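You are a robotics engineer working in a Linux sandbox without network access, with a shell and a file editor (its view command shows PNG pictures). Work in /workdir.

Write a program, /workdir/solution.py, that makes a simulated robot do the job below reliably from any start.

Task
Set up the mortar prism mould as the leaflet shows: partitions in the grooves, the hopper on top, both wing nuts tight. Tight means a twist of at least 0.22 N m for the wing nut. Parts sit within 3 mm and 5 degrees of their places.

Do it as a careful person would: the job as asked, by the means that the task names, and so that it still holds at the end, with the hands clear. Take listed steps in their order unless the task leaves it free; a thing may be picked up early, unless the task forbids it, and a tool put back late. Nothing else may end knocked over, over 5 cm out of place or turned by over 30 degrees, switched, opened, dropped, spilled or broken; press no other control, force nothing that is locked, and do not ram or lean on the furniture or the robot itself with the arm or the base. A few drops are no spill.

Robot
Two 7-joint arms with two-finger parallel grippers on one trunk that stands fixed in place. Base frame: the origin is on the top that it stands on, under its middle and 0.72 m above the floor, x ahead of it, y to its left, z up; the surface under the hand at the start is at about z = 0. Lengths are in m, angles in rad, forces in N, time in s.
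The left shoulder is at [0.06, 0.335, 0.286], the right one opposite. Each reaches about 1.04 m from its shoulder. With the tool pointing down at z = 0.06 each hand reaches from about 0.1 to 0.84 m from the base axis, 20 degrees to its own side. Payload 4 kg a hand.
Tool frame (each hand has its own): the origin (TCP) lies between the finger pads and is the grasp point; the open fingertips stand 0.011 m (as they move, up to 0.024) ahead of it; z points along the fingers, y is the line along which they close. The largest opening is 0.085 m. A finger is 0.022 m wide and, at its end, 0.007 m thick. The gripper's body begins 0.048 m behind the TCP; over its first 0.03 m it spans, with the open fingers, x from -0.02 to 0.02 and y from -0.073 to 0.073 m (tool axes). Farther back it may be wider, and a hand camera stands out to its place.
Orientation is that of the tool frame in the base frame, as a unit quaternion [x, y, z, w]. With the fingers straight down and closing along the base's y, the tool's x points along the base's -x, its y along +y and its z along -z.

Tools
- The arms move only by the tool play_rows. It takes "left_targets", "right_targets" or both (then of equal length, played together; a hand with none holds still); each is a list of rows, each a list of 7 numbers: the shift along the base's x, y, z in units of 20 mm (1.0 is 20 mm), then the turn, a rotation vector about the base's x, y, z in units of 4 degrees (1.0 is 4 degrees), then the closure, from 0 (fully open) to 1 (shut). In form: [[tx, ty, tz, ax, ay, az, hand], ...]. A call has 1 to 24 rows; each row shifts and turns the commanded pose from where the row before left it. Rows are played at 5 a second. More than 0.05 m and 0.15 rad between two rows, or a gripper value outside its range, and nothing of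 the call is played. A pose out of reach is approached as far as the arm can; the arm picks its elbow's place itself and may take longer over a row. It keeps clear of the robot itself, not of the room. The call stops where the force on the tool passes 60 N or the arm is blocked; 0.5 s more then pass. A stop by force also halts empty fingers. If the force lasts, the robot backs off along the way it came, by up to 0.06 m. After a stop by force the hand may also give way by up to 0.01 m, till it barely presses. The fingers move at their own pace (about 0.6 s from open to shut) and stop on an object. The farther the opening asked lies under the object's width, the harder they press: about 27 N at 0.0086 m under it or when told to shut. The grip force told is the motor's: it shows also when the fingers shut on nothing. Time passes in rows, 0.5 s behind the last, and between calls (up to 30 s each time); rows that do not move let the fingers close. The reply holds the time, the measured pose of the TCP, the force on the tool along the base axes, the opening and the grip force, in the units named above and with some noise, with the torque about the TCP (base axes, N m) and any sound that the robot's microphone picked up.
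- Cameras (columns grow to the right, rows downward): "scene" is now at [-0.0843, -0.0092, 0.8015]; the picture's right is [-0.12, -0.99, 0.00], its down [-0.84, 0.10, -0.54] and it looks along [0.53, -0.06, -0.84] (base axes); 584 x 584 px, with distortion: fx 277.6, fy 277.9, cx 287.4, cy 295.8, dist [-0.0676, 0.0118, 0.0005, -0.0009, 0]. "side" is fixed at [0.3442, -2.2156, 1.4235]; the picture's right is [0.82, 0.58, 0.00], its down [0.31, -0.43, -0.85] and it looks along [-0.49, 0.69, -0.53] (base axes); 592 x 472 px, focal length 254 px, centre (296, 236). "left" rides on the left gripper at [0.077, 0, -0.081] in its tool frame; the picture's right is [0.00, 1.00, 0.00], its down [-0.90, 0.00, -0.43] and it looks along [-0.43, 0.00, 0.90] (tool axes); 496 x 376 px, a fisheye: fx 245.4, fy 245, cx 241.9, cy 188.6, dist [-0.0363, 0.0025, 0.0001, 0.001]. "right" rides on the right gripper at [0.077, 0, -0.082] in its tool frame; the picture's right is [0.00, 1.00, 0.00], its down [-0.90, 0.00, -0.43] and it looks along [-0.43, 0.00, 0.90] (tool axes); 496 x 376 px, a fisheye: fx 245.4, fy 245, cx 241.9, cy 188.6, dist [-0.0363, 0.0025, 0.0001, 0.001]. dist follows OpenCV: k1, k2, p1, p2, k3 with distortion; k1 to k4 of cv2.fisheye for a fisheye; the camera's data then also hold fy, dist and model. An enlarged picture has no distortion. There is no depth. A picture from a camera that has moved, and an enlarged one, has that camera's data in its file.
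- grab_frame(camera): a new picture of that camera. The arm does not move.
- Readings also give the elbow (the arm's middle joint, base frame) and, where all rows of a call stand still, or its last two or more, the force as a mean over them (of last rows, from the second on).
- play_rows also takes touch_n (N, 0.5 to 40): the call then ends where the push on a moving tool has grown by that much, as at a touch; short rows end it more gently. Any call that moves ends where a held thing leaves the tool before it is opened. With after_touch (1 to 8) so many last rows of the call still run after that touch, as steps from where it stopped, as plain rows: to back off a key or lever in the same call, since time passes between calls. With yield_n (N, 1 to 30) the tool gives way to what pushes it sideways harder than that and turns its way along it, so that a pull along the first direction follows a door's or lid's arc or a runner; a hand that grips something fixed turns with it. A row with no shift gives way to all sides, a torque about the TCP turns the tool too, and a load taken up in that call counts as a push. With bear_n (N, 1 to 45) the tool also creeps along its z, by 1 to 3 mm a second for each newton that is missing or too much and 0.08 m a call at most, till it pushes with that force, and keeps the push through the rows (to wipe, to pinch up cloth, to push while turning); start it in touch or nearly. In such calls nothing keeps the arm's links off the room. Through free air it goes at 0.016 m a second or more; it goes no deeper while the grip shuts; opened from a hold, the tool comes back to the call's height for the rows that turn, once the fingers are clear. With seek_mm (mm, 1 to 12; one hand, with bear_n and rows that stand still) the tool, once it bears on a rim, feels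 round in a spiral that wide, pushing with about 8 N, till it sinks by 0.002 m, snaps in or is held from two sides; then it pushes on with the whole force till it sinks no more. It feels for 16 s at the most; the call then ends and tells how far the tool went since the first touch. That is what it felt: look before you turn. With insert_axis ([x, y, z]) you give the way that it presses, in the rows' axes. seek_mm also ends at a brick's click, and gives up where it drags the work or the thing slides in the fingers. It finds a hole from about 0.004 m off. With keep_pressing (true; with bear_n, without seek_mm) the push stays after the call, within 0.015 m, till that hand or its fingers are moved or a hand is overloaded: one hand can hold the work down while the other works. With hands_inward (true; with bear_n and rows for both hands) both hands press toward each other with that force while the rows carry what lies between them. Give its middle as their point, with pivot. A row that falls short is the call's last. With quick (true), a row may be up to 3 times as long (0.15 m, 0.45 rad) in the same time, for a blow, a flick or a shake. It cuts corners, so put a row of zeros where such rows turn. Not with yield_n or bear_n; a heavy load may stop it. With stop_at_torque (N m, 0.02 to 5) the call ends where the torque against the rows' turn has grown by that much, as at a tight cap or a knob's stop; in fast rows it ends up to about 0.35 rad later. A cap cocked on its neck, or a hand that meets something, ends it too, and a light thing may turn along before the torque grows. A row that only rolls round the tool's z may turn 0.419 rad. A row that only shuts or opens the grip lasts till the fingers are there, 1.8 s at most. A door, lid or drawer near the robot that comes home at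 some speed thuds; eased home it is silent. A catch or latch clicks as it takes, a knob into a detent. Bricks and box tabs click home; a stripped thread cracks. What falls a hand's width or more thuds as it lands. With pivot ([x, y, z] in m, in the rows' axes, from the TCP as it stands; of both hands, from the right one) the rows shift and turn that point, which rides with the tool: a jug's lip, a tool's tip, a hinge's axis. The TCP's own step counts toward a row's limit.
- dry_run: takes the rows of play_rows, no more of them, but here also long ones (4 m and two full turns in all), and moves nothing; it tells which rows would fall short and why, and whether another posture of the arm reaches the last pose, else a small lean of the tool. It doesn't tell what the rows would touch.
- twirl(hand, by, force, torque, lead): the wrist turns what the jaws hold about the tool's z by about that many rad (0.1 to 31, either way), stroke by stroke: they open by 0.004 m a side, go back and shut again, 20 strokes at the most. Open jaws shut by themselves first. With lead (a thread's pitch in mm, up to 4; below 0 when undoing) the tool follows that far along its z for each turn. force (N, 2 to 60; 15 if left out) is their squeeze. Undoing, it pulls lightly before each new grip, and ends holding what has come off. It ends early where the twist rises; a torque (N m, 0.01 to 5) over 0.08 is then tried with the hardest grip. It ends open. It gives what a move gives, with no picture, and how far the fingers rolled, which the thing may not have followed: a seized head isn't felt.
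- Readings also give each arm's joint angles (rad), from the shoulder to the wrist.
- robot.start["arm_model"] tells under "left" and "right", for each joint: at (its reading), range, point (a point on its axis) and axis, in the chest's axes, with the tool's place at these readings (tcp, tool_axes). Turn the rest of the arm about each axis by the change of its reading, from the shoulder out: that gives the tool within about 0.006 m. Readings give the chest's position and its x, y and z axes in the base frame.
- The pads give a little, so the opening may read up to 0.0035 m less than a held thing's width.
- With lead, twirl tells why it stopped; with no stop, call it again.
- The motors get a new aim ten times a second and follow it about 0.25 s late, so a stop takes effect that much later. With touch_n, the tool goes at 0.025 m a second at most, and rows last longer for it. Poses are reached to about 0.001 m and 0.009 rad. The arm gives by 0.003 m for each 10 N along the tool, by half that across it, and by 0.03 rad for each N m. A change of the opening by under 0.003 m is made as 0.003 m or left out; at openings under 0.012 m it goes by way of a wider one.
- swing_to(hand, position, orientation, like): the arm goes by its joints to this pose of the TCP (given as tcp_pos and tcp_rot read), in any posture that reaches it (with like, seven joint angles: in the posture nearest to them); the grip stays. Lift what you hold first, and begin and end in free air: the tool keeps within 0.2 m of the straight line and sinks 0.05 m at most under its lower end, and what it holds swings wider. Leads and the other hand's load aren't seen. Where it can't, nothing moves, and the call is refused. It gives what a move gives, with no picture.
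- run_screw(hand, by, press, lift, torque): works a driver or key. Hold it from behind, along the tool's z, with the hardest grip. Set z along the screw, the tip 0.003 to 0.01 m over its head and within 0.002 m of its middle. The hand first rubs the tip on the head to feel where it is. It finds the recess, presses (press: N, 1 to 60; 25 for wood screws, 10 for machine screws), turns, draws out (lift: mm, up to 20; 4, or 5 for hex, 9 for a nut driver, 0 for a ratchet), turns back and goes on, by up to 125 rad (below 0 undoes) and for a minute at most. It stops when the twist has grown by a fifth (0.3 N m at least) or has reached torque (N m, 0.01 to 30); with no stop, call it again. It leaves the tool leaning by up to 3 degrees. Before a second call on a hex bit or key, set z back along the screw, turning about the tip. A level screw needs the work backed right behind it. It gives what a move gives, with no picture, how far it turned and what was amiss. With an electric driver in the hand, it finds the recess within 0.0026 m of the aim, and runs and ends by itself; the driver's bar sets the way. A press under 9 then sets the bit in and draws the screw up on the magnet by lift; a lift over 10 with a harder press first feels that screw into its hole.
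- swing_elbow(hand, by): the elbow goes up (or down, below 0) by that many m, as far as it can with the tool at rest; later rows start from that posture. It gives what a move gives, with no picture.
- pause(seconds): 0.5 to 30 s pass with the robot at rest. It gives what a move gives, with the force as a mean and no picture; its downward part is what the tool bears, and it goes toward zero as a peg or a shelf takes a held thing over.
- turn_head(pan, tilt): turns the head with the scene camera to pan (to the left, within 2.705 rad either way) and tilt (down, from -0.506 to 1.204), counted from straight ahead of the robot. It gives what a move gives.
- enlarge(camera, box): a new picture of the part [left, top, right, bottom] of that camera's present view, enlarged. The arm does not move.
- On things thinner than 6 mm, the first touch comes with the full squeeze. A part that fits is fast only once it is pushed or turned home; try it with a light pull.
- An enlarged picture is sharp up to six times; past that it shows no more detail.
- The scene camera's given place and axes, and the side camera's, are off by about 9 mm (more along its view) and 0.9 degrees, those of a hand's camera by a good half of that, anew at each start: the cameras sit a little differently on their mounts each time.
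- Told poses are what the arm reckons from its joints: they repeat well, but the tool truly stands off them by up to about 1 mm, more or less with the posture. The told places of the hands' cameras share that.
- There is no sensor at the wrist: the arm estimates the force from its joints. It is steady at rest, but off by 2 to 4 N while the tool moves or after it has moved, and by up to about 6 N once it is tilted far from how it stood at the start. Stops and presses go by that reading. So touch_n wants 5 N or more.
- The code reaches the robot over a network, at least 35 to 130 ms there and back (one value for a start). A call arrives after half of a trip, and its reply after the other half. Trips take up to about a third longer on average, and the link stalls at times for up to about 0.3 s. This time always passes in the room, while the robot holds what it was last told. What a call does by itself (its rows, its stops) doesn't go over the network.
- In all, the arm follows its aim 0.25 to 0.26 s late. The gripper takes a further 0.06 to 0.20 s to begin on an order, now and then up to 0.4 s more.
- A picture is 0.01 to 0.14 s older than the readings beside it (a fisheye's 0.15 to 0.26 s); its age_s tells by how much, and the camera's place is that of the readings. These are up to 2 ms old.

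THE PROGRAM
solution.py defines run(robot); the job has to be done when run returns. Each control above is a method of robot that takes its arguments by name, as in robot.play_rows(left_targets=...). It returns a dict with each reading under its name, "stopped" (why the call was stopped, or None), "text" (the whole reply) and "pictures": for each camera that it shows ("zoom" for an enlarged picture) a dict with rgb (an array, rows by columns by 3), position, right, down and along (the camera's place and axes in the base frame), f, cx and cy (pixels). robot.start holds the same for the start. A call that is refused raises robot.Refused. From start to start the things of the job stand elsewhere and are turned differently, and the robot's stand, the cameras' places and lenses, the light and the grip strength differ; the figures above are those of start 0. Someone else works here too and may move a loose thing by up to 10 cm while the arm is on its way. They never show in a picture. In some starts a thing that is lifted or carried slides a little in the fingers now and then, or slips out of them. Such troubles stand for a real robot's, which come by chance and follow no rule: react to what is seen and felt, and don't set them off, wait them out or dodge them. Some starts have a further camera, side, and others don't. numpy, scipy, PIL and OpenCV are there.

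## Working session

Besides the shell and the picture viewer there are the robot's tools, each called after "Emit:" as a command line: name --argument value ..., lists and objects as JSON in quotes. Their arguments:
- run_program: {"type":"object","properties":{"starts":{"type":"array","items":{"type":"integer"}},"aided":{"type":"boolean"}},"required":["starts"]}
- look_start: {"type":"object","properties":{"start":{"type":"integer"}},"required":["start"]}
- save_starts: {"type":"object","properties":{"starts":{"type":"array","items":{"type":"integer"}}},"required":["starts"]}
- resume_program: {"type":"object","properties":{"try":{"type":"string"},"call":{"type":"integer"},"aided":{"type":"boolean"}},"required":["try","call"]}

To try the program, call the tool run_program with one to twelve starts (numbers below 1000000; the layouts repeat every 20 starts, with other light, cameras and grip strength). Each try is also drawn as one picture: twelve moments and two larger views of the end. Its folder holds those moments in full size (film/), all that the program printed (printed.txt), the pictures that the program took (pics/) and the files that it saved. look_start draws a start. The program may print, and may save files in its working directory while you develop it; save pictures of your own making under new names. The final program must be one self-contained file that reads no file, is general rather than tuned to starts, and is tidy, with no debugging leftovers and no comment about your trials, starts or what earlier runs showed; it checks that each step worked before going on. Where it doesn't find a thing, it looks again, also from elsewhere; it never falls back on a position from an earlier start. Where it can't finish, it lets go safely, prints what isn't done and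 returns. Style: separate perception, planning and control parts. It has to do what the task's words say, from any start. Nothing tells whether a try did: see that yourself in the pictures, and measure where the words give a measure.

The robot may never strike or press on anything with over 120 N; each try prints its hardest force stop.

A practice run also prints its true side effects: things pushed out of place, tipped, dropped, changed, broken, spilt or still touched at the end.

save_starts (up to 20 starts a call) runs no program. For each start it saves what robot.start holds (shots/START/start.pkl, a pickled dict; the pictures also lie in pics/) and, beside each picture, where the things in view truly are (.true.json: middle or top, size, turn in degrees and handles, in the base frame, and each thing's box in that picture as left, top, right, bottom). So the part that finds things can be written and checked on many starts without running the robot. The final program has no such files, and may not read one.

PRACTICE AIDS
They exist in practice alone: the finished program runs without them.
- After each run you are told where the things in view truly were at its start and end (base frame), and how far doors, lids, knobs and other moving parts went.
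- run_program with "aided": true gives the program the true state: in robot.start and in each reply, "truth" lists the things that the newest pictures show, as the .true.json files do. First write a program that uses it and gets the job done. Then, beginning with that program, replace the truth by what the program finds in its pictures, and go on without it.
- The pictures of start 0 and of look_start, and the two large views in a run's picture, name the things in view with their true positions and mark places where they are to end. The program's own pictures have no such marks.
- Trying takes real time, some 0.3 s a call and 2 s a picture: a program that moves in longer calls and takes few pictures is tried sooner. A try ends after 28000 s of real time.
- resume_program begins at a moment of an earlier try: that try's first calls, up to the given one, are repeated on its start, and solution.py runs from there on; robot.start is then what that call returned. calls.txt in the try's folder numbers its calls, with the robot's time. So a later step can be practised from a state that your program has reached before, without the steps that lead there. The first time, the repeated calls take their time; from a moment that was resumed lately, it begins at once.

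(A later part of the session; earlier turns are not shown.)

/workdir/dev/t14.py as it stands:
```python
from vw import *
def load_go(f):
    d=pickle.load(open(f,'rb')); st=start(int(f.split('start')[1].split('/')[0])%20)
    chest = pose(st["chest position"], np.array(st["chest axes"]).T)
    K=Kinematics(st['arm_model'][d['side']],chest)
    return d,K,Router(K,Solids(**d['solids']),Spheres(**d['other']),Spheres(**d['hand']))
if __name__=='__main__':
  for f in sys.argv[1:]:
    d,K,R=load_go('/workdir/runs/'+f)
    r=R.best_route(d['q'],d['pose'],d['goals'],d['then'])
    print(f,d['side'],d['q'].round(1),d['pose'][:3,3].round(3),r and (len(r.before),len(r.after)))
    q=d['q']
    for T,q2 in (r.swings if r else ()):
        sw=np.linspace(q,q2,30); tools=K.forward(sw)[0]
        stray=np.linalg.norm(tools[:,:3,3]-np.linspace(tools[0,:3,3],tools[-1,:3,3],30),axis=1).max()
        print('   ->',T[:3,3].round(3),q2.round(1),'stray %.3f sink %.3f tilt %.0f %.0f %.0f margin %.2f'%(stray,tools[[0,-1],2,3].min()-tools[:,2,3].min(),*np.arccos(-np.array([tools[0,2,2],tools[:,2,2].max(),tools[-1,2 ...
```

```bash
cd /workdir/dev; cat src/s_plan.py
```

```text
# ======================================================================
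# Planning: picking and placing
# ======================================================================

APPROACH = 0.065
AMPLE_GAP, LEAST_GAP = 5 * MM, 1.5 * MM
CLUTTER_HEIGHT = 0.035
STROKE, NARROW_COST = np.pi, 4
MOST_LEAN, OFFER_TILT, HANDS_APART = 58 * DEG, 45 * DEG, 8 * MM


def backed(tool, by=APPROACH):
    return tool @ shift(0, 0, -by)


def lifted(T, by=APPROACH):
    return moved(T, by * Z)


def stroke(tool):
    """The poses through which the tool turns a nut, with some to spare."""
    return [tool @ turn(Z, share * STROKE) for share in (0.55, 1.1)]


class Stance:
    """A tool pose at which to close or open the jaws, the opening that leaves the most room, and the way out."""

    def __init__(self, tool, opening, way, cost=0.0):
        self.tool, self.opening, self.way, self.cost = tool, opening, way, cost


def roll_cost(roll):
    return 3 * abs(roll) + 12 * roll ** 2


def find_stance(solids, part, grip, roll, way):
    """The stance for a grip on a part at that pose, reached along `way`; None if the hand has no room."""
    tool = part @ grip.rolled(roll)
    shut = gripper_spheres(grip.width)
    if tool[2, 2] > -0.6 or (carried(shut, [tool])[0, :, 2] - shut.radii).min() < 1.2 * MM:
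        return None
    least = body_gap(solids, shut, [tool]).min()
    if least < LEAST_GAP:
        return None
    poses = [way(tool, by) for by in (0, 0.012, 0.03, APPROACH)]
    width, options = grip.width * np.cos(roll) + grip.bite * abs(np.sin(roll)), []
    for play in (0.008, 0.005, 0.0035, 0.0025):
        opening = round(width + 2 * play, 3)
        gap = body_gap(solids, gripper_spheres(opening), poses).min()
        options.append((min(gap, least, 0.8 * play, AMPLE_GAP), opening))
        if gap > 0.8 * play:
            break
    gap, opening = max(options)
    return Stance(tool, opening, way, roll_cost(roll) + 4 * (1 - gap / AMPLE_GAP)) if gap >= LEAST_GAP else None


class Transfer:
    """One arm takes a thing in a grip, and sets it into a slot or lays it down as `result`.

    With no place, it hands the thing over. With no grip, it pushes the thing from the pick to the place.
    """

    def __init__(self, arm, thing, grip, pick, place, cost):
        self.arm, self.thing, self.grip, self.pick, self.place, self.cost = arm, thing, grip, pick, place, cost
        self.slot, self.result = None, None


def fallen_plate(thing):
    return thing.kind in THICKNESS and thing.rest.name != "upright"


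def levelled(plate):
    """The pose of a plate that lies on a face, without a lean too slight for pictures to tell."""
    up = plate.pose[2, 1:3]
    return plate.pose @ turn(X, np.arctan(up[1] / up[0])) if abs(up[1]) < 0.1 * abs(up[0]) else plate.pose


def cheapest(plans):
    return min((plan for plan in plans if plan), key=lambda plan: plan.cost, default=None)


class Planner:
    """Plans the next move of a part, for any of the given arms."""

    def __init__(self, scene, arms):
        self.scene, self.arms, self.narrow = scene, arms, False
        x, y, z = arms[0].kinematics.shoulder
        self.robot = TRUNK + union(cylinder(x, side * y, 0.05, 0, z + 0.06) for side in (-1, 1))

    def able(self, arm, thing, poses):
        """Whether the arm can lead its tool through the poses while the other arm is parked."""
        solids = BENCH + self.scene.obstacles(thing)
        router = Router(arm.kinematics, solids, arm.other.parked_body, gripper_spheres(0.03))
        if self.narrow:
            router.narrow()
        return len(router.postures(poses[0], poses[1:])) > 0

    def near(self, place, without):
        solids = self.scene.obstacles(without) + self.robot
        return solids.only(solids.gaps(place[None])[:, 0] < 0.3)

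    def picks(self, solids, thing, grip):
        part = levelled(thing) if fallen_plate(thing) else thing.pose
        for S in symmetries(thing.kind, flips=True):
            lean = tilt_of(part @ S @ grip.tool @ DOWN) if grip.across else tilt_of(part @ S)
            if thing.kind in THICKNESS and lean > MOST_LEAN:
                continue
            for roll in grip.rolls[:None if thing.rest.name == "upright" else 7]:
                stance = find_stance(solids, part @ S, grip, roll, backed)
                if stance:
                    yield stance
                    if stance.cost < roll_cost(roll) + 0.5 and not self.narrow:
                        break

    def strain(self, arm, pick, place, turning=False):
        """The cost of reaching far, of turning the wrist far or near to its limit, and of doing again what went wrong."""
        shoulder = arm.kinematics.shoulder
        rolls = [wrap(yaw_of(T) - np.arctan2(*(T[:2, 3] - shoulder[:2])[::-1])) for T in (pick, place)]
        reach = sum(np.linalg.norm(T[:2, 3] - shoulder[:2]) for T in (pick, place))
        at_hand = distance(backed(pick), arm.pose) < 0.03 and angle_between(pick, arm.pose) < 0.2
        wrist = 0.15 * abs(rolls[0] - rolls[1]) + 0.1 * sum(np.abs(rolls)) + turning * abs(wrap(rolls[1] - STROKE / 2))
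        failed = sum((plan.arm is arm) + 2 * (angle_between(plan.pick.tool, pick) < 0.15)
                     for plan in self.scene.failures if distance(plan.pick.tool, pick) < 0.03)
        return 2 * reach + distance(pick, place) + wrist + failed - 0.5 * at_hand

    def placing(self, solids, goal, grip):
        """The stance for setting a part down at the goal, or None."""
        if grip.tipped is None:
            return find_stance(solids, goal, grip, 0, lifted)
        tool, opening = goal @ grip.tipped @ grip.tool, grip.width + (5 * MM if grip.across else 0.012)
        hand, poses = gripper_spheres(opening), [tool, backed(tool, 0.02), backed(tool), lifted(tool, 0.02)]
        centres = apply(tool, hand.centres)
        low = centres[centres[:, 2] - hand.radii < CLUTTER_HEIGHT]
        if body_gap(solids, hand, poses).min() < AMPLE_GAP or self.scene.bare_round(low) < 0.015:
            return None
        return Stance(tool, opening, backed)

    def transfer(self, thing, grips, goals, depth=0.0, turning=False):
        """The cheapest way to bring a thing to one of the goals and to turn it there, or None."""
        at_pick, at_place = self.near(thing.place, thing), self.near(goals[0][:3, 3], thing)

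        @functools.cache
        def can_pick(arm, pick):
            return self.able(arm, thing, [backed(pick.tool), pick.tool, lifted(pick.tool)])

        @functools.cache
        def can_place(arm, place):
            then = stroke(place.tool) if turning else [place.way(place.tool)]
            return self.able(arm, thing, [lifted(place.tool, APPROACH + depth), place.tool, *then])

        best = None
        for grip in sorted(grips, key=lambda grip: grip.cost):
            if best and best.cost < grip.cost + 1.2:
                break
            places = [place for place in (self.placing(at_place, goal, grip) for goal in goals) if place]
            plans = [Transfer(arm, thing, grip, pick, place,
                              grip.cost + pick.cost + place.cost + self.strain(arm, pick.tool, place.tool, turning))
                     for pick in (self.picks(at_pick, thing, grip) if places else ())
                     for place in places for arm in self.arms]
            plans = sorted((plan for plan in plans if not best or plan.cost < best.cost), key=lambda plan: plan.cost)
            best = next((p for p in plans if can_pick(p.arm, p.pick) and can_place(p.arm, p.place)), best)
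        return best

    def into_slot(self, thing):
        """The transfer of a thing into a vacant slot, or None."""
        kind, plans = thing.kind, []
        if thing.rest.name != "upright" and kind is not HOPPER:
            return None
        for slot in self.scene.vacant(kind)[:1 if kind is PARTITION else 2]:
            turns = [turn(Z, yaw) for yaw in np.arange(8) * np.pi / 4] if kind is NUT else symmetries(kind)
            goals = [self.scene.seat(slot) @ S for S in turns]
            plans.append(self.transfer(thing, grips_for(kind), goals, slot.depth, kind is NUT))
            if plans[-1]:
                plans[-1].slot = slot
        return cheapest(plans)

    @staticmethod
    def carrying(thing):
        """The grips in which a thing can be carried to a resting place."""
        return (tipping_grips if thing.kind in SMALL_PARTS and thing.rest.name != "upright" else grips_for)(thing.kind)

    def graspable(self, thing, worst=np.inf):
        solids = self.near(thing.place, thing)
        return any(pick.cost + grip.cost < worst and self.able(arm, thing, [backed(pick.tool), pick.tool])
                   for grip in self.carrying(thing) for pick in self.picks(solids, thing, grip) for arm in self.arms)

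    def resting_places(self, thing, rest):
        """The thing as it could rest on the bare bench or base plate; handy places first."""
        scene, solids = self.scene, self.scene.obstacles(thing)
        seats = np.array([scene.seat(slot)[:3, 3] for slot in scene.vacant(thing.kind)[:1] if thing.kind is not PARTITION]
                         or [scene.base.place])
        spots, room = scene.spots[scene.elbow_room > 0.045], scene.elbow_room[scene.elbow_room > 0.045]
        way = np.linalg.norm(spots - seats[0], axis=1) + 0.5 * np.linalg.norm(spots - thing.place, axis=1)
        reach = {arm: np.linalg.norm((spots - arm.kinematics.shoulder)[:, :2], axis=1) for arm in (self.arms[0], self.arms[0].other)}
        cramped = sum(np.maximum(0.24 - away, 0) for away in reach.values()) + np.maximum(0.2 - spots[:, 0], 0)
        far = np.maximum(np.min([reach[arm] for arm in self.arms], axis=0) - 0.65, 0)
        spots = spots[np.argsort(way + 3 * (cramped + far) - 4 * np.minimum(room, 0.08))]
        gap = 0.045 if thing.kind in SMALL_PARTS else 0.025
        tried = []
        for spot in [scene.base.place] * (thing.kind is END_PLATE) + list(spots):
            if not within_reach(spot) or any(np.linalg.norm(spot - other) < 0.04 for other in tried):
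                continue
            tried.append(spot)
            ground = ground_at(scene.base, spot)
            standing_out = solids.only(solids.corners()[..., 2].max(axis=1) > ground + MM)
            for yaw in yaw_of(thing.frame) + np.array([0, 1, -1, 2, -2, 3, -3, 4]) * np.pi / 4:
                there = Thing(thing.kind, rest, flat_pose(*spot[:2], ground + rest.lowest, yaw), 1.0, ground)
                if standing_out.gaps(there.points).min() > gap and (ground or scene.bare_round(there.points) > 0.025):
                    yield there
            if len(tried) > 60:
                return

    def staging(self, thing, helpers):
        """A transfer to a resting place from which the helpers can set the thing into its slot, or None."""
        turns = symmetries(thing.kind) if thing.kind is SLEEVE else [np.eye(4)]
        for there in self.resting_places(thing, thing.kind.rests[0]) if self.graspable(thing) else ():
            plan = self.transfer(thing, self.carrying(thing), [there.pose @ S for S in turns])
            sequel = plan and Planner(self.scene.supposing(thing, there).when_due(thing.kind), helpers).into_slot(there)
            if sequel:
                plan.result, plan.cost = there, plan.cost + sequel.cost
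                return plan
        return None

    def putting_away(self, arm, thing, grip):
        """The transfers that lay a thing, as the arm holds it, in a resting place."""
        flat = grip.across and thing.kind in THICKNESS
        for there in self.resting_places(thing, thing.rest if isinstance(grip, Pinch) else thing.kind.rests[flat]):
            if flat and (there.pose @ grip.tool)[2, 2] > 0:
                there = askew(thing.kind, there.pose @ HALF_TURN)
            place = self.placing(self.near(there.place, thing), there.pose, grip)
            if place and self.able(arm, thing, [lifted(place.tool), place.tool, place.way(place.tool)]):
                plan = Transfer(arm, thing, grip, None, place, place.cost)
                plan.result = there
                yield plan

    def freeing(self, thing):
        """A transfer that fetches a small part out of a tight place, or None."""
        taking = self.taking(thing, pinches(thing.kind))
        if not taking:
            return None
        held = askew(thing.kind, taking.pick.tool @ inverse(taking.grip.tool))
        plan = next(Planner(self.scene.supposing(thing, None), [taking.arm]).putting_away(taking.arm, held, taking.grip), None)
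        if plan:
            plan.thing, plan.pick, plan.cost = thing, taking.pick, taking.cost
        return plan

    def pushing(self, thing, heading, length):
        """The move in which the shut fingers push a thing that far along the x of a level frame, or None."""
        solids, hand, by = self.near(thing.place, thing), gripper_spheres(0), length * heading[:3, 0]
        rear = apply(inverse(heading), thing.points)[:, 0].min()
        floor = max(thing.points[:, 2].min(), 0) + 2.5 * MM
        leans = [(0, 0), *itertools.product((20, 35, 45), range(0, 360, 45))]
        for (lean, bearing), spin in itertools.product(leans, np.arange(4) * np.pi / 2):
            slant = turn(turn(Z, bearing * DEG)[:3, 0], lean * DEG)
            tool = heading @ shift(rear - 0.016) @ slant @ DOWN @ turn(Z, spin) @ shift(0, 0, -tip_ahead(0))
            tool = lifted(tool, floor - (apply(tool, hand.centres)[:, 2] - hand.radii).min())
            start, end = (Stance(T, 0, backed) for T in (tool, moved(tool, by + 0.008 * unit(by))))
            way_in, way_on = through([backed(tool), tool], 0.015), through([tool, end.tool, backed(end.tool)], 0.015)
            if body_gap(solids + thing.solids, hand, way_in).min() > 2 * MM < body_gap(solids, hand, way_on).min():
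                plans = [Transfer(arm, thing, None, start, end, 10 * length + lean / 30 + self.strain(arm, tool, end.tool))
                         for arm in self.arms if self.able(arm, thing, [backed(tool), tool, end.tool])]
                if plans:
                    return cheapest(plans)
        return None

    def shoving(self, thing):
        """The move that pushes a thing along the bench to where it can be taken, or None."""
        kind, solids, plans = thing.kind, self.near(thing.place, thing), []
        rest = kind.rests[1] if fallen_plate(thing) else thing.rest
        for yaw, length in itertools.product(np.arange(4) * np.pi / 2, (0.04, 0.08, 0.13)):
            heading = flat_pose(*thing.place, yaw_of(thing.frame) + yaw)
            there = Thing(kind, rest, moved(flat_pose(*thing.place, yaw_of(thing.frame)), length * heading[:3, 0]))
            if thing.points[:, 2].min() > 0.02 or overlap(there, solids) or not within_reach(there.place):
                continue
            then = Planner(self.scene.supposing(thing, there), self.arms)
            sequel = then.taking(there, edge_grips(kind) if fallen_plate(thing) else self.carrying(there))
            plan = sequel and self.pushing(thing, heading, length)
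            if plan:
                plan.cost += sequel.cost / 2
                plans.append(plan)
        return cheapest(plans)

    def tightening(self, slot):
        """The transfer that takes a nut on its stud and only turns it, or None."""
        scene = copy.copy(self.scene)
        scene.steps = [[other for other in step if other is not slot] for step in scene.steps]
        solids = Planner(scene, self.arms).near(slot.thing.place, None)
        grip = grips_for(NUT)[0]
        nut = standing(NUT, flat_pose(*self.scene.seat(slot)[:2, 3], SLEEVE_TOP + MM, yaw_of(slot.thing.pose)))
        plans = [Transfer(arm, nut, grip, pick, pick, self.strain(arm, pick.tool, pick.tool, True))
                 for pick in self.picks(solids, nut, grip) for arm in self.arms]
        for plan in plans:
            plan.slot = slot
        return cheapest(p for p in plans if self.able(p.arm, None, [backed(p.pick.tool), p.pick.tool, *stroke(p.pick.tool)]))

    def taking(self, thing, grips):
        """The cheapest transfer that only takes a thing, or None."""
        solids, best = self.near(thing.place, thing), None
        for grip in sorted(grips, key=lambda grip: grip.cost):
            if best and best.cost < grip.cost + 3:
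                break
            plans = [Transfer(arm, thing, grip, pick, None, grip.cost + pick.cost / 2 + self.strain(arm, pick.tool, pick.tool))
                     for pick in self.picks(solids, thing, grip) for arm in self.arms]
            best = cheapest([best] + [p for p in plans if (not best or p.cost < best.cost)
                                      and self.able(p.arm, thing, [backed(p.pick.tool), p.pick.tool, lifted(p.pick.tool)])])
        return best

    def loosenings(self, thing):
        """The transfers that take a plate by an end; first by the one that juts out over the bare bench."""
        if thing.kind not in THICKNESS or thing.place[2] > PLATE_HEIGHT + RACK_HEIGHT:
            return []
        plans = [self.taking(thing, [grip for grip in end_grips(thing.kind) if grip.contact[0, 3] * side > 0]) for side in (-1, 1)]
        return sorted(filter(None, plans), key=lambda plan: plan.cost - 600 * self.scene.bareness(plan.pick.tool[:3, 3]))

    def taking_over(self, giver, tool, links):
        """The other arm's transfer for the plate that the giver holds out, with its tool and links there; or None."""
        taker, kind, solids = giver.other, giver.held.kind, BENCH + self.scene.obstacles()
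        part, opening = tool @ giver.held.in_tool, round(THICKNESS[kind] + 0.018, 3)
        hand = gripper_spheres(opening) + gripper_spheres(THICKNESS[kind])
        jaws = (gripper_spheres(PLATE_HEIGHT) + gripper_spheres(PLATE_HEIGHT + 0.012)).at(tool)
        router = Router(taker.kinematics, solids, links, gripper_spheres(opening))
        for grip in sorted(taking_grips(kind), key=lambda grip: grip.cost):
            for S in symmetries(PARTITION, flips=True):
                T = part @ S @ grip.tool
                if (T[2, 2] < -0.4 and sphere_gap(carried(hand, [T, backed(T, 0.03)]), hand.radii, jaws.centres, jaws.radii).min()
                        > HANDS_APART and len(router.postures(backed(T), [T]))):
                    if kind is END_PLATE and S[1, 1] < 0:
                        grip = Grip(HALF_TURN @ grip.contact, grip.bite, grip.width)
                    return Transfer(taker, standing(kind, T @ inverse(grip.tool)), grip, Stance(T, opening, backed), None, grip.cost)
        return None

    def offers(self, giver):
        """Tool poses at which the giver can hold out its plate, aslant, so that the other arm can take it by its faces."""
        side, (x, y, _) = np.sign(giver.kinematics.shoulder[1]), self.scene.base.place
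        router = Router(giver.kinematics, BENCH + self.scene.obstacles(), Spheres([-X], 0), giver.hand())
        for aside, height, ahead, yaw in itertools.product((0.22, -0.22, 0), (0.14, 0.19), (0.03, 0.1), (0, np.pi)):
            part = shift(x + ahead, y + aside, height) @ turn(X, -side * OFFER_TILT) @ DOWN @ turn(Z, yaw)
            roll = np.arcsin(giver.held.in_tool[2, 2]) * np.sign(giver.held.in_tool[1, 2])
            tool = part @ turn(X, roll / 2)
            postures = router.postures(tool, [backed(tool)]) if router.hand_gap([tool])[0] > 0.03 else ()
            if len(postures):
                centres, radii, _ = link_spheres(giver.kinematics, postures[:1])
                if self.taking_over(giver, tool, Spheres(centres[0], radii)):
                    yield tool

    def next_move(self, things, helpers, early=False):
        """The cheapest move for one of the things: into a slot unless it is `early`, to a resting place, or to the other hand.

        Each way of moving comes with the least that it can cost, and with a surcharge for the moves that must follow it.
        """
        ways = [(0, 0, self.into_slot, [] if early else things),
                (4.5, 0.5, lambda thing: self.staging(thing, helpers), things),
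                (7, 5, lambda thing: self.taking(thing, edge_grips(thing.kind)), list(filter(fallen_plate, things))),
                (8, 6.5, self.freeing, [thing for thing in things if thing.kind in SMALL_PARTS]),
                (14, 11, self.shoving, [] if early else things)]
        best = None
        for self.narrow, (least, surcharge, way, suited) in itertools.product((False, True), ways):
            for thing in suited:
                plan = way(thing) if not best or best.cost > least + NARROW_COST * self.narrow + 2 else None
                if plan:
                    plan.cost += surcharge + NARROW_COST * self.narrow
                best = cheapest([best, plan])
        return best
```

```bash
cd /workdir/dev; cat src/t_control.py; export OMP_NUM_THREADS=1; python3 t14.py 066_start325/go0164.pkl 066_start323/go0158.pkl 066_start326/go0184.pkl; cat L.sh; cat t16.py
```

```text
# ======================================================================
# Control: one arm with its gripper and camera
# ======================================================================

STRETCH = 9


class Setback(Exception):
    """A step did not go as planned."""


class Refused(Setback):
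    """The robot refuses a call."""


class Blocked(Setback):
    """An arm finds no clear way."""


class Lost(Setback):
    """A part is not where it was thought to be."""


class Jammed(Lost):
    """The jaws cannot get round a part, or it does not come free."""


class Link:
    """The connection to the robot, with its newest readings."""

    def __init__(self, robot):
        self.robot, self.readings = robot, dict(robot.start)

    def call(self, name, **arguments):
        try:
            reply = getattr(self.robot, name)(**arguments)
        except self.robot.Refused as refusal:
            raise Refused(f"{name} was refused: {refusal}") from None
        self.readings.update(reply)
        return reply


class Held:
    """A part in the jaws: its pose in the tool frame, and the least opening that still holds it."""

    def __init__(self, kind, grip, in_tool):
        self.kind, self.grip, self.in_tool = kind, grip, in_tool
        self.least = 0.6 * THICKNESS.get(kind, grip.width) - 2 * MM


class Arm:
    def __init__(self, link, side):
        self.link, self.side = link, side
        start = link.robot.start
        chest = pose(start["chest position"], np.array(start["chest axes"]).T)
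        self.kinematics = Kinematics(start["arm_model"][side], chest)
        self.mount = Mount()
        self.lens = View(start["pictures"][side], Mount())
        self.lens_in_tool = inverse(self.pose) @ self.lens.told
        self.closure = 1 - min(self.opening / FULL_OPENING, 1)
        self.held, self.other, self.parked_body, self.base_frame = None, None, None, None

    def reading(self, name):
        return self.link.readings[f"{self.side}_{name}"]

    @property
    def pose(self):
        return pose(self.reading("tcp_pos"), Rotation.from_quat(self.reading("tcp_rot")).as_matrix())

    @property
    def joints(self):
        return np.array(self.reading("joint angles"))

    @property
    def opening(self):
        return float(np.clip(self.reading("opening"), 0, FULL_OPENING))

    @property
    def force(self):
        return np.array(self.reading("ft_force"))

    @property
    def twist(self):
        return self.reading("moment")[2]

    @property
    def part(self):
        """The pose of the held part."""
        return self.pose @ self.held.in_tool

    def tool_for(self, part):
        """The tool pose that brings the held part to that pose."""
        return part @ inverse(self.held.in_tool)

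    def rows_to(self, poses):
        rows, last = [], self.pose
        for T in poses:
            rows.append([*(T[:3, 3] - last[:3, 3]) / 0.02, *rotation_between(last, T) / (4 * DEG), self.closure])
            last = T
        return [[float(v) for v in row] for row in rows]

    def order(self, name, **arguments):
        """One call that moves this arm. Returns why it stopped early, if it did."""
        stopped = self.link.call(name, **arguments)["stopped"]
        for arm in (self, self.other):
            if arm.held and arm.opening < arm.held.least:
                name, arm.held = arm.held.kind.name, None
                raise Lost(f"the {name} slipped out of the jaws")
        return stopped

    def play(self, poses, **options):
        """Lead the tool through the poses. A held part that only shifts in the jaws does not end the move."""
        jolts = 0
        while poses:
            poses = straight(self.pose, poses[0], step=0.048, turn_step=0.145) + poses[1:]
            part, poses = poses[:24], poses[24:]
            stopped = self.order("play_rows", **{f"{self.side}_targets": self.rows_to(part)}, **options)
            if stopped and "left the tool" in stopped and jolts < 5:
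                reached = np.argmin([distance(T, self.pose) + 0.1 * angle_between(T, self.pose) for T in part])
                poses, jolts = part[reached:] + poses, jolts + 1
            elif stopped:
                return stopped
        return None

    def set_opening(self, opening):
        self.closure = float(np.clip(1 - opening / FULL_OPENING, 0, 1))
        self.rest(1)

    def rest(self, rows=2, **options):
        still = [[0.0] * 6 + [self.closure]] * rows
        return self.order("play_rows", **{f"{self.side}_targets": still}, **options)

    def move(self, goal, step=0.03, **options):
        return self.play(straight(self.pose, goal, step=step), **options)

    def roll(self, angle, step=0.27, **options):
        """Turn the tool clockwise about the vertical. The place that it is aimed at stays, even if it is pushed aside."""
        angles, start = np.linspace(0, angle, int(np.ceil(abs(angle) / step)) + 1)[1:], self.pose
        return self.play([pose(start[:3, 3], turn(Z, -a)[:3, :3] @ start[:3, :3]) for a in angles], **options)

    def free_elbow(self):
        """Raise the elbow if it has wandered to the trunk, as it does when the tool rolls far. Returns whether it rose."""
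        x, y, z = self.reading("elbow")
        if np.hypot(x, y) < 0.16:
            self.order("swing_elbow", hand=self.side, by=0.3)
            say('   elbow',(x,y,z),self.reading('elbow'))
        return self.reading("elbow")[2] > z + 0.01

    def travel(self, poses, still_clear):
        """Play the poses stretch by stretch, as long as the rest is clear from the posture that the arm has come to."""
        for i in range(0, len(poses), STRETCH):
            if i and not still_clear(poses[i:]):
                return False
            stopped = self.play(poses[i:i + STRETCH])
            if stopped:
                raise Setback(f"the {self.side} arm was stopped: {stopped}")
        return True

    def swing(self, T, joints):
        stopped = self.order("swing_to", hand=self.side, position=T[:3, 3].tolist(), like=joints.tolist(),
                             orientation=Rotation.from_matrix(T[:3, :3]).as_quat().tolist())
        if stopped and "left the tool" not in stopped:
            raise Setback(f"the {self.side} arm was stopped: {stopped}")
        return not stopped

    def links(self):
        """The arm from its foot to its wrist, as spheres."""
        centres, radii, _ = link_spheres(self.kinematics, self.joints[None])
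        x, y, z = self.kinematics.shoulder
        return Spheres(centres[0], radii) + Spheres(lattice([x], [y], np.linspace(0.03, z, 7)), 0.05)

    def hand(self):
        """The hand and what it holds, as spheres in the tool frame."""
        load = self.held.kind.spheres.at(self.held.in_tool) if self.held else Spheres()
        return gripper_spheres(round(self.opening, 3)) + load

    def body(self):
        return self.links() + self.hand().at(self.pose)

    def view(self, picture):
        return View(picture, self.mount, gripper_solids(self.opening).at(self.pose), self.links() + self.other.body())

    def look_around(self):
        """A whole picture from the hand's camera."""
        return self.view(self.link.call("grab_frame", camera=self.side)["pictures"][self.side])

    def look(self, points, margin=8):
        """An enlarged picture of the points from the hand's camera."""
        pixels = self.lens.project(points, self.pose @ self.lens_in_tool @ self.mount.error)
        size = np.array([self.lens.width, self.lens.height])
        pixels = np.clip(pixels, 0, size)
        low, high = pixels.min(axis=0) - margin, pixels.max(axis=0) + margin
        half = np.clip((high - low).max() / 2, 42, 170)
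        middle = np.clip((low + high) / 2, half, size - half)
        frame = [int(v) for v in (*(middle - half), *(middle + half))]
        picture = self.link.call("enlarge", camera=self.side, box=frame)["pictures"]["zoom"]
        return self.view(picture)
066_start325/go0164.pkl left [-1.6 -0.3 -1.7  1.8 -0.5  1.2 -2.1] [0.379 0.13  0.3  ] (0, 2)
   -> [ 0.259 -0.094  0.2  ] [ 1.   0.6 -0.2  1.4  0.2  1.4  0.3] stray 0.125 sink 0.000 tilt 12 19 12 margin 0.68 gap 0.018
066_start323/go0158.pkl left [-2.1 -0.4 -2.2  1.6 -0.3  1.3 -2.2] [0.42 0.13 0.28] (0, 2)
   -> [ 0.207 -0.092  0.2  ] [ 1.   0.5 -0.3  1.7  0.2  1.1  0.2] stray 0.156 sink 0.000 tilt 1 19 0 margin 0.87 gap 0.023
066_start326/go0184.pkl left [-1.3 -0.  -2.   1.8  0.1  1.2  2.5] [0.35  0.13  0.339] None
L () 
{ 
    awk -v a=$2 -v b=$3 '$1+0>=a && $1+0<=b' ../runs/$1/log.txt | grep -v 'swing\|ease\|twist' | cut -c1-${4:-150}
}
from vw import *
def sload(run,n=None):
    fs=sorted(glob.glob(f'/workdir/runs/{run}/survey*.pkl')); f=fs[0] if n is None else [f for f in fs if int(f[-7:-4])<=n][-1]
    d=pickle.load(open(f,'rb')); d['views']=[unslim(v) for v in d['views']]; d['base']=Thing(BASE,BASE.rests[0],d['base']); d['fixed']=Solids(**d['fixed']); d['wanted']=dict(zip(PARTS,d['wanted'])); return d
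def masks(v):
    c=v.colours; im=np.zeros_like(v.rgb)
    for m,col in ((c.bench,(120,90,50)),(c.steel,(90,90,220)),(c.pale,(220,220,255)),(c.red,(255,0,0)),(c.green,(0,200,0)),(c.gold,(255,220,0)),(c.black,(40,0,60))): im[m]=col
    im[~v.clear]//=3; return im
def sheet(vs,k=.6,name='a'):
    rows=[np.hstack([cv2.resize(f(v),None,fx=k,fy=k,interpolation=cv2.INTER_AREA) for v in vs]) for f in (lambda v:v.rgb,masks)]
    return np.vstack(rows)
from t2 import FakeLink
from t7 import desc
def cell_at(run,n=None):
    sc,d=state(run,n); s=int(run.split('start')[1]); import os
    st=start(s if os.path.exists(f'/workdir/shots/{s}') else s%20); L=FakeLink(st); arms=[Arm(L,h) for h in('left','right')]; arms[0].other,arms[1].other=arms[1],arms[0]
    for a,(e,b,pb) in zip(arms,d['arms']): a.mount.error,a.base_frame,a.parked_body=e,b,Spheres(**pb)
    return sc,arms
def th(t): return t and '%s %s (%.3f %.3f %.3f) %.0f'%(t.kind.name,t.rest.name,*t.place,yaw_of(t.frame)/DEG)
```

```bash
cd /workdir/dev; grep -n "RACK_HEIGHT\|BASE_TOP =" src/*.py | cut -c1-170; cat src/i_askew.py; source L.sh; grep -n "SETBACK\|PLAN\|survey" ../runs/066_start337/log.txt | cut -c1-230 | tail -22
```

```text
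src/d_parts.py:7:BASE_HALF, BASE_TOP = (0.100, 0.145), 0.012
src/d_parts.py:12:LEAFLET_LEAN, RACK_HEIGHT = 22 * DEG, 0.015
src/s_plan.py:312:        if thing.kind not in THICKNESS or thing.place[2] > PLATE_HEIGHT + RACK_HEIGHT:
src/w_skills.py:168:        plate = askew(plan.thing.kind, flat_pose(*arm.part[:2, 3], RACK_HEIGHT + 0.016, yaw_of(arm.part)))
src/y_job.py:64:        fallen = [thing for thing in things if (fallen_plate(thing) or thing.ground > RACK_HEIGHT)


# ======================================================================
# Perception: parts that have fallen and lie askew
# ======================================================================

SURE, CERTAIN, FALL_REACH = 0.7, 0.83, 0.22


class ColourField:
    """For one view, how far points show outside the patches of a colour (below 0: inside)."""

    def __init__(self, view, colour):
        mask = getattr(view.colours, colour)
        outside, inside = (ndimage.distance_transform_edt(~(m & view.clear)) for m in (mask, ~mask))
        self.view, self.layers = view, np.dstack([outside - inside, view.clear]).astype(np.float32)

    def at(self, poses, points):
        """For each pose and each point that it carries: that distance in m, and whether the point shows."""
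        placed = points @ poses[:, :3, :3].transpose(0, 2, 1) + poses[:, None, :3, 3]
        pixels, shows = np.moveaxis(sample(self.layers, self.view.project(placed)), 2, 0)
        return pixels * np.linalg.norm(poses[:, None, :3, 3] - self.view.eye, axis=2) / self.view.f[0], shows


def plate_match(fields, kind, poses, blur):
    """How well a plate at each pose explains the patches of steel: 1 at best.

    Only the faces that mirror the ceiling look like steel; the others take the colour of what they stand on.
    """
    half, normals = np.abs(kind.shape.points).max(axis=0), np.array([Y, Z, -Y, -Z])
    corners = normals + np.roll(normals, -1, axis=0)
    points = half * np.concatenate([corners[:, None] + np.linspace(-0.9, 0.9, 6)[:, None] * X,
                                    normals[:, None] + np.array([-1, 1, -0.8, -0.3, 0.3, 0.8])[:, None] * X], axis=1)
    faces = normals @ poses[:, :3, :3].transpose(0, 2, 1)
    gain, total = 0, 0
    for field in fields:
        sight = unit(field.view.eye - poses[:, None, :3, 3])
        facing = (faces * sight).sum(axis=2)
        bright = (facing > 0.1) & (2 * facing * faces[..., 2] - sight[..., 2] > 0.1)
        off, shows = (a.reshape(len(poses), 4, -1) for a in field.at(poses, points.reshape(-1, 3)))
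        weights = np.repeat(np.dstack([bright ^ np.roll(bright, -1, axis=1), 3 * bright, bright]), (6, 2, 4), axis=2) * shows
        off[..., 8:] = np.maximum(off[..., 8:], 0)
        gain += (weights * (np.exp(-0.5 * (off / blur) ** 2) - 0.5 * (off > 2 * blur))).sum(axis=(1, 2))
        total += weights.sum(axis=(1, 2))
    return gain / np.maximum(total, 8 * len(fields))


def hopper_match(fields, kind, poses, blur):
    """The share of a hopper at each pose that shows within the patches of its colour."""
    votes = [field.at(poses, kind.spheres.centres[::6]) for field in fields]
    gain = sum(shows * np.exp(-0.5 * (np.maximum(off, 0) / blur) ** 2) for off, shows in votes)
    return gain.mean(axis=1) / np.maximum(sum(shows for _, shows in votes).mean(axis=1), 0.4 * len(fields))


def climb(match, start, spread):
    """The pose near `start` that matches best, and its match. `spread` is for the shifts in the base's axes and the turns in its own."""
    random, middle, spread = np.random.default_rng(0), np.zeros(6), np.diag(spread)
    for blur in np.geomspace(6 * MM, 1.5 * MM, 8):
        steps = middle + random.standard_normal((160, 6)) @ spread
        poses = np.tile(start, (len(steps), 1, 1))
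        poses[:, :3, 3] += steps[:, :3]
        poses[:, :3, :3] = start[:3, :3] @ Rotation.from_rotvec(steps[:, 3:]).as_matrix()
        scores = match(poses, blur)
        best = steps[np.argsort(-scores)[:20]]
        middle = best.mean(axis=0)
        spread = np.linalg.cholesky(np.cov(best.T) + 0.15 * spread.T @ spread).T
    return scores.max(), poses[scores.argmax()]


def askew(kind, part, score=0.0):
    """The thing for a part at any pose."""
    frame = flat_pose(*part[:3, 3], yaw_of(part))
    rest = Rest("askew", kind.shape, inverse(frame) @ part, part[2, 3], 2 * np.pi, (4 * MM, 0.12, 0.04))
    return Thing(kind, rest, frame, score)


def fit_askew(views, kind, starts, spread, others):
    """The part that shows near one of the starts, in whatever way it lies."""
    fields = [ColourField(view, kind.colour or "steel") for view in views]

    def match(poses, blur):
        placed = kind.spheres.centres[::9] @ poses[:, :3, :3].transpose(0, 2, 1) + poses[:, None, :3, 3]
        sunk = np.minimum(near.gaps(placed.reshape(-1, 3)).min(axis=0).reshape(len(poses), -1), 0).mean(axis=1)
        return (hopper_match if kind is HOPPER else plate_match)(fields, kind, poses, blur) + sunk / (2 * MM)

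    near = BENCH + others.only(others.gaps(starts[0][None, :3, 3])[:, 0] < 0.15)
    peaks = sorted((climb(match, start, spread) for start in starts), key=lambda peak: -peak[0])
    fits = [askew(kind, part @ S).fitted(views, 0.005, others) for score, part in peaks[:4] if score > peaks[0][0] - 0.15
            for S in (np.eye(4), turn(Z, np.pi))[:1 + (kind is END_PLATE)]]
    fits = [askew(kind, fit.pose, (fit.score + match(fit.pose[None], 2 * MM)[0]) / 2) for fit in fits]
    return max(fits, key=lambda fit: fit.score)


def unexplained(views, points, solids):
    """The share of the lines of sight through the points that meet none of the solids on their way to the bench."""
    eyes = [view.eye for view in views]
    return np.mean([~solids.hide(eye + (points - eye) * eye[2] / (eye[2] - points[:, 2:]), eye) for eye in eyes])


def find_fallen_plates(views, base, fixed, sure, mishaps):
    """Plates in any attitude, other than the sure ones, near the places of the mishaps."""
    found, spine = [], np.linspace(-0.07, 0.07, 8)[:, None] * X
    for height in (0.012, 0.03, 0.05, 0.08):
        others = fixed + union(plate.solids for plate in sure + [plate for plate in found if plate.score > SURE])
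        pale = above_base(others, base).grown(5 * MM)
        for frame in ColourSlice(views, "steel", height, base, others).bars(0.166, 0.028, 0.3):
            near = nearest_views(views, frame[:3, 3], 6)
            if (np.linalg.norm((mishaps - frame[:3, 3])[:, :2], axis=1).min() < FALL_REACH
                    and unexplained(near, apply(frame, spine), pale) > 0.2):
                starts = [lifted(frame, -0.006) @ turn(X, roll) for roll in np.arange(8) * np.pi / 8]
                found += [fit_askew(near, kind, starts, [0.012, 0.012, 0.012, 0.15, 0.12, 0.1], others) for kind in THICKNESS]
    return found


def overlap(thing, solids):
    """The share of a thing that lies within the solids."""
    return (solids.gaps(apply(thing.pose, thing.kind.spheres.centres)).min(axis=0) < 0).mean()


def above_base(solids, base):
    return solids.only(solids.gaps(base.place[None] + BASE_TOP / 2 * Z)[:, 0] > 0)


def find_plates(views, base, fixed, count, mishaps, unmoved):
    """The plates that stand or lie level. Too few are made up from those known to be unmoved, then from those that lie askew."""
    level = find_level_plates(views, base, fixed)
    taken = above_base(fixed, base) + union(plate.solids.grown(2 * MM) for plate in level if plate.score > SURE)
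    missed = [Thing(plate.kind, plate.rest, plate.frame, SURE, plate.ground) for plate in unmoved if overlap(plate, taken) < 0.2]
    level += missed[:max(count - sum(plate.score > SURE for plate in level), 0)]
    sure = [plate for plate in level if plate.score >= SURE]
    fallen = find_fallen_plates(views, base, fixed, sure, np.array(mishaps)) if mishaps and len(sure) < count else []
    plates = []
    for plate in sorted(level + fallen, key=lambda plate: -plate.score - 0.05 * (plate in level)):
        others = above_base(fixed, base) + union(other.solids for other in plates)
        middles = apply(plate.pose, plate.kind.spheres.centres)
        if overlap(plate, others) < 0.2 and (plate in level or borne(plate, others) and unexplained(
                nearest_views(views, plate.place, 6), middles, others.grown(3 * MM)) > 0.15):
            plates.append(plate)
    return [askew(plate.kind, plate.pose, plate.score) if propped(plate) else plate for plate in plates]


def propped(plate):
    """Whether a plate that was fitted as lying flat rests on something other than the ground."""
    return plate.rest.name == "flat" and (plate.place[2] > plate.ground + plate.rest.height + 3 * MM or tilt_of(plate.frame) > 0.08)


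def find_fallen_hopper(views, others):
    """The hopper in any attitude and at any height, or None."""
    sightings = [(poses[0], view.eye) for view in views for poses in find_by_colour(view, HOPPER)]
    sightings = sorted(sightings, key=lambda sighting: -sighting[0].score)[:3]
    starts = [moved(thing.frame, (eye - thing.place) * height / eye[2]) for thing, eye in sightings for height in (0.01, 0.05, 0.09)]
    if starts:
        return fit_askew(nearest_views(views, starts[0][:3, 3], 6), HOPPER, starts, [0.02, 0.02, 0.02, 0.25, 0.2, 0.15], others)
    return None


def on_ledge(views, thing, base, solids):
    """Whether something bears a small part at the height of its underside: one of the solids, or low clutter on the bench."""
    foot = np.array([*thing.place[:2], thing.ground])
    if thing.ground > BASE_TOP:
        return solids.gaps(foot[None]).min() < 5 * MM
    ring = [turn(Z, angle)[:3, 0] * 0.03 + foot for angle in np.arange(24) * np.pi / 12]
    return not ground_at(base, foot) and colour_share(views, "bench", np.array([ring])).mean() < 0.3


def borne(thing, others):
    """Whether something can bear the thing: the bench, low clutter, one of the other solids or, if it is sure, a plate that it hides."""
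    highest = 0.02 + PLATE_HEIGHT * (thing.score > SURE)
    return thing.points[:, 2].min() < highest or others.gaps(thing.points).min() < 4 * MM
13:  69 p20 104s survey end plate upright (0.3373 0.1928 0.0247) 1 s0.78; end plate upright (0.3372 0.1503 0.0269) 0 s0.74; partition upright (0.3366 0.3248 0.0242) 0 s0.80; partition upright (0.2991 0.2624 0.0238) 1 s0.80; partit
20:  79 p22 139s PLAN left slot pitch-35 roll-0 bite20 open30 c2.9
33: 115 p27 188s PLAN left slot pitch-35 roll-0 bite20 open30 c2.9
44: 146 p32 226s PLAN left slot pitch0 roll-1 bite20 open26 c1.4
102: 256 p54 379s SETBACK Lost('the partition does not sit right')
120: 313 p70 462s survey partition upright (0.2984 0.2610 0.0231) 1 s0.73; partition upright (0.5081 0.2849 0.0194) -79 s0.73; partition upright (0.4158 0.4302 0.0195) -29 s0.70; partition askew (0.2448 -0.0434 0.0484) -91 s0.63; 
129: 324 p72 498s PLAN NONE
138: 338 p74 550s PLAN right -> partition upright (0.5380 -0.2490 0.0195) -45 s1.00 pitch12 roll0 bite20 open26 c6.4
145: 369 p78 595s PLAN left -> partition upright (0.2860 -0.2490 0.0195) 11 s1.00 pitch0 roll-4 bite20 open26 c5.1
151: 397 p82 639s PLAN left -> partition upright (0.1390 -0.0810 0.0195) -74 s1.00 pitch-12 roll1 bite20 open26 c4.7
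159: 427 p86 691s PLAN right -> partition upright (0.5380 -0.2490 0.0195) -45 s1.00 pitch0 roll1 bite20 open26 c4.0
167: 452 p90 724s PLAN right -> partition upright (0.2860 -0.2490 0.0195) 10 s1.00 pitch-12 roll0 bite20 open26 c2.9
175: 480 p94 769s PLAN left -> partition upright (0.1390 -0.0810 0.0195) -74 s1.00 pitch0 roll-0 bite20 open26 c3.1
183: 508 p98 812s PLAN right -> partition upright (0.5380 -0.2490 0.0195) -45 s1.00 pitch0 roll1 bite20 open26 c4.0
191: 533 p102 846s PLAN right -> partition upright (0.2860 -0.2490 0.0195) 10 s1.00 pitch-12 roll1 bite20 open26 c2.9
199: 561 p106 892s PLAN left -> partition upright (0.1390 -0.0810 0.0195) -74 s1.00 pitch0 roll-0 bite20 open26 c3.1
207: 589 p110 937s PLAN right -> partition upright (0.5380 -0.2490 0.0195) -44 s1.00 pitch0 roll1 bite20 open26 c4.0
215: 614 p114 972s PLAN right -> partition upright (0.2860 -0.2490 0.0195) 10 s1.00 pitch-12 roll1 bite20 open26 c2.9
223: 642 p118 1017s PLAN left -> partition upright (0.1390 -0.0810 0.0195) -74 s1.00 pitch0 roll-0 bite20 open26 c3.1
231: 670 p122 1063s PLAN right -> partition upright (0.5380 -0.2490 0.0195) -44 s1.00 pitch0 roll1 bite20 open26 c4.0
239: 695 p126 1097s PLAN right -> partition upright (0.2860 -0.2490 0.0195) 10 s1.00 pitch-12 roll1 bite20 open26 c2.9
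247: 723 p130 1144s PLAN left -> partition upright (0.1390 -0.0810 0.0195) -74 s1.00 pitch0 roll-0 bite20 open26 c3.1
```

```bash
cd /workdir/dev; for s in 327 328; do n=$(grep -m1 "does not come free" ../runs/066_start$s/log.txt | awk '{print $1}'); echo == $s $n; source L.sh; L 066_start$s $((n-50)) $((n+60)) 170 | grep -v "mould\|truth\|held" | head -42; done
```

```text
== 327 678
 631 p130 929s VARIANT A [ 0.5 -1.3  0.7]
 632 p130 934s    nosed [-1.3  0.4 -0.8  0.2 -3.3 -0.1] [-0.9 -3.3 -4. ] [0.07, 0.02, 0.13]
 633 p130 939s    felt [-1.1  0.2 -9.1 -0.2 -0.2  0.7] [ 1.1 -2.4 -4.7] [0.11, 0.13, 0.15]
 634 p130 942s   lowered [-0.5  0.3 -0.8 -0.2  0.   0.6] [-0.4 -2.4 -2.3]
 635 p130 943s    pushed [-0.5  0.3 -0.8 -0.2  0.   0.6] [-1.9 -2.5  4.6]
 640 p131 948s   misfit partition [-0.0795  1.7639 -1.0483] 0.5
 640 p131 948s   seated? partition 1.0 198
 640 p131 948s   beside [0.5 0.1]
 640 p131 948s RESULT A ok 3
 645 p131 955s   grasp w=0.0100 25.9
 656 p135 963s VARIANT A [0.9 0.  0.9]
 657 p135 968s    nosed [-1.3  0.  -1.5  0.1 -3.4  0.4] [ 0.2 -2.2 -4.2] [-0.05, 0.09, 0.08]
 658 p135 973s    felt [-2.4  0.8 -8.7 -0.   0.3  0.1] [-0.6 -0.4 -3.1] [-0.07, 0.14, 0.17]
 662 p135 979s   lowered [-1.7  1.7 11.2 -0.   0.1  0.4] [ 1.  -1.4 -3.4]
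 663 p135 980s    pushed [-1.6  1.5  2.9 -0.   0.1  0.2] [-2.   1.9  8.8]
 668 p136 985s   misfit partition [1.195  2.1202 2.3168] 0.6
 668 p136 985s   seated? partition 0.99 173
 668 p136 985s   beside [1.4 0.4]
 668 p136 985s RESULT A ok 3
 673 p136 992s   grasp w=0.0100 25.8
 678 p136 997s SETBACK Jammed('the partition does not come free')
== 328 338
 290 p65 439s   misfit partition [-0.05   -0.9223  0.0299] 2.1
 290 p65 439s   seated? partition 0.5 252
 290 p65 439s   misfit partition [-1.0726 -2.2345  0.059 ] 0.4
 290 p65 439s   seated? partition 0.16 260
 290 p65 439s   misfit partition [-0.0299 -2.1901 -0.6557] 0.2
 290 p65 439s   seated? partition 0.18 296
 290 p65 439s   misfit partition [-0.334  -1.5688 -1.3203] 0.3
 290 p65 439s   seated? partition 0.16 290
 290 p65 439s survey partition upright (0.3380 0.1859 0.0225) -0 s0.82; partition upright (0.3383 0.2302 0.0231) -0 s0.79; partition upright (0.3827 0.3758 0.0192) -28 s0
 290 p65 439s   TRUE partition plate [0.259, -0.09, 0.046] -90.0 1 ('upright', array([-2., 14., -5.]))
 290 p65 439s   TRUE grooved end plate [0.334, -0.005, 0.032] 89.0 2 ('upright', array([ 1., -0., -1.]))
 290 p65 439s   TRUE grooved end plate [0.333, -0.179, 0.032] -89.0 1 ('upright', array([ 0., -0., -0.]))
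 290 p65 439s ----
 299 p67 465s  see partition upright (0.2586 -0.0896 0.0451) -90 s0.92 was [13.2  1.7  4.   0.1  0.   0.1]
 299 p67 465s PLAN right slot pitch0 roll0 bite20 open26 c0.9
 304 p67 472s   grasp w=0.0101 38.8
 314 p67 485s   grasp w=0.0101 39.5
 315 p67 486s    pull 0.2 [  1.1   1.7 -11.8] 22.9
 316 p67 486s    pull 4.8 [ -0.1   3.5 -10.2] 22.9
 317 p67 487s    pull 10.4 [ 0.9  0.2 -6.2] 22.9
 318 p67 488s    pull 13.9 [ 0.6  0.9 -7.7] 22.9
 319 p67 488s    pull 18.4 [ 0.8  0.7 -7.2] 22.9
 320 p67 489s    pull 22.7 [ 0.1  0.6 -5.2] 22.9
 321 p67 490s    pull 26.2 [ 0.4  0.6 -5.7] 22.9
 322 p67 491s    pull 30.4 [-0.2  0.7 -7. ] 22.9
 323 p67 492s    pull 35.8 [ 0.3  0.  -6.6] 22.9
 324 p67 492s    pull 39.9 [ 0.5 -0.1 -6.1] 22.9
 325 p67 493s    pull 43.9 [-0.3 -0.2 -5.9] 22.9
 326 p67 496s    lowered end [ 258.5 -144.    65.9 -126.7 -127.4   -1.1] [ 2.1  1.8 -9.9]
 332 p68 504s  see partition askew (0.2576 -0.0898 0.0341) 90 s0.86 was [-1.   0.7  3.1 -1.3 -1.2 -0.3]
 332 p68 504s    slid -1.0 0.7 [-0.4  0.7  0.5  0.2  0.2  0.2]
 333 p68 506s   grasp w=0.0101 38.7
 338 p68 511s SETBACK Jammed('the partition does not come free')
 340 p68 516s    elbow off [-0.0169 -0.0624 -0.0144] [-0.66  0.32 -0.35  1.87  0.13  0.97  2.87] [-1.01  0.42 -0.85  1.86  0.37  1.02  2.62]
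 369 p77 549s    elbow off [-0.0231  0.0189  0.0565] [ 1.35  1.23  1.99  1.79 -1.13  1.88 -2.03] [ 1.4   1.09  1.83  1.79 -1.03  1.7  -2.13]
 398 p84 608s   misfit partition [ 0.1433 -0.784  -0.2284] 0.9
 398 p84 608s   seated? partition 0.85 239
 398 p84 608s   beside [0.1 0. ]
 398 p84 608s   misfit partition [-0.1669 -0.2917  1.8925] 0.3
 398 p84 608s   seated? partition 0.3 323
 398 p84 608s   misfit partition [-0.5725  0.1348  0.7578] 0.2
 398 p84 608s   seated? partition 0.27 395
```

```bash
cd /workdir/dev; source L.sh; L 066_start327 678 800 170 | grep -v "mould\|truth\|held\|misfit\|elbow" | head -40; echo; L 066_start326 0 2000 200 | grep "survey\|SETBACK\|beside\|TRUE part" | tail -24
```

```text
 678 p136 997s SETBACK Jammed('the partition does not come free')
 745 p152 1117s   seated? partition 1.0 250
 745 p152 1117s   beside [0.5 1. ]
 745 p152 1117s   seated? hopper 0.32 824
 745 p152 1117s survey hopper upright (0.3708 -0.4096 -0.0016) 170 s0.80; sleeve upright (0.4442 0.0062 0.0130) 0 s0.80; sleeve upright (0.4462 -0.0783 0.0130) 0 s0.78; w
 745 p152 1117s ----
 749 p153 1124s  see hopper upright (0.3713 -0.4085 0.0005) 170 s0.99 was [-0.3 -1.2  2.1 -0.4  0.2  0.1]
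 749 p153 1124s PLAN right slot pitch0 roll-0 bite18 open72 c1.4
 754 p153 1133s   grasp w=0.0560 25.9
 766 p155 1149s   lowered [-0.2 -0.7  0.4  0.1  0.1 -0.1] [ 2.4 -2.5 -2.8]
 771 p156 1153s   seated? hopper 0.97 420
 771 p156 1153s Traceback (most recent call last):

  77 p20 123s survey end plate upright (0.3470 0.1479 0.0238) 179 s0.82; end plate upright (0.3310 0.1136 0.0206) -180 s0.79; partition upright (0.2902 0.2141 0.0226) -178 s0.89; partition upright (0.
 184 p32 314s SETBACK Blocked('the left arm finds no clear way')
 235 p36 415s SETBACK Blocked('the left arm finds no clear way')
 291 p45 512s SETBACK Lost('the partition does not sit right')
 344 p61 583s   beside [0.5 0.5]
 344 p61 583s survey partition upright (0.4587 0.3564 0.0188) -111 s0.86; partition upright (0.5397 0.3381 0.0190) -135 s0.81; partition upright (0.2665 0.4469 0.0195) -23 s0.70; hopper upright (0.262
 387 p70 648s SETBACK Lost('the partition does not sit right')
 454 p86 786s   beside [1.8 1.4]
 454 p86 786s survey partition upright (0.5380 0.3372 0.0193) -135 s0.77; partition upright (0.2665 0.4469 0.0195) -23 s0.70; hopper upright (0.2632 -0.3241 -0.0013) 0 s0.77; sleeve upright (0.4378 -0
 454 p86 786s   TRUE partition plate [0.259, -0.04, 0.05] 90.0 2 ('upright', array([  1.,  -1., -15.]))
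 473 p88 828s SETBACK Lost('the partition slipped out of the jaws')
 536 p104 988s survey partition askew (0.4048 0.1930 0.0120) -7 s0.81; partition upright (0.2665 0.4469 0.0195) -23 s0.70; hopper upright (0.2636 -0.3251 -0.0024) 0 s0.80; sleeve upright (0.4178 0.001
 536 p104 988s   TRUE partition plate [0.404, 0.192, 0.013] -7.0 89 ('askew', array([ 1.,  1., -1.]))
 536 p104 988s   TRUE partition plate [0.259, -0.04, 0.05] 90.0 2 ('upright', array([  1.,  -1., -15.]))
 621 p116 1136s   beside [1.1 0.5]
 652 p123 1174s SETBACK Setback('miss')
```

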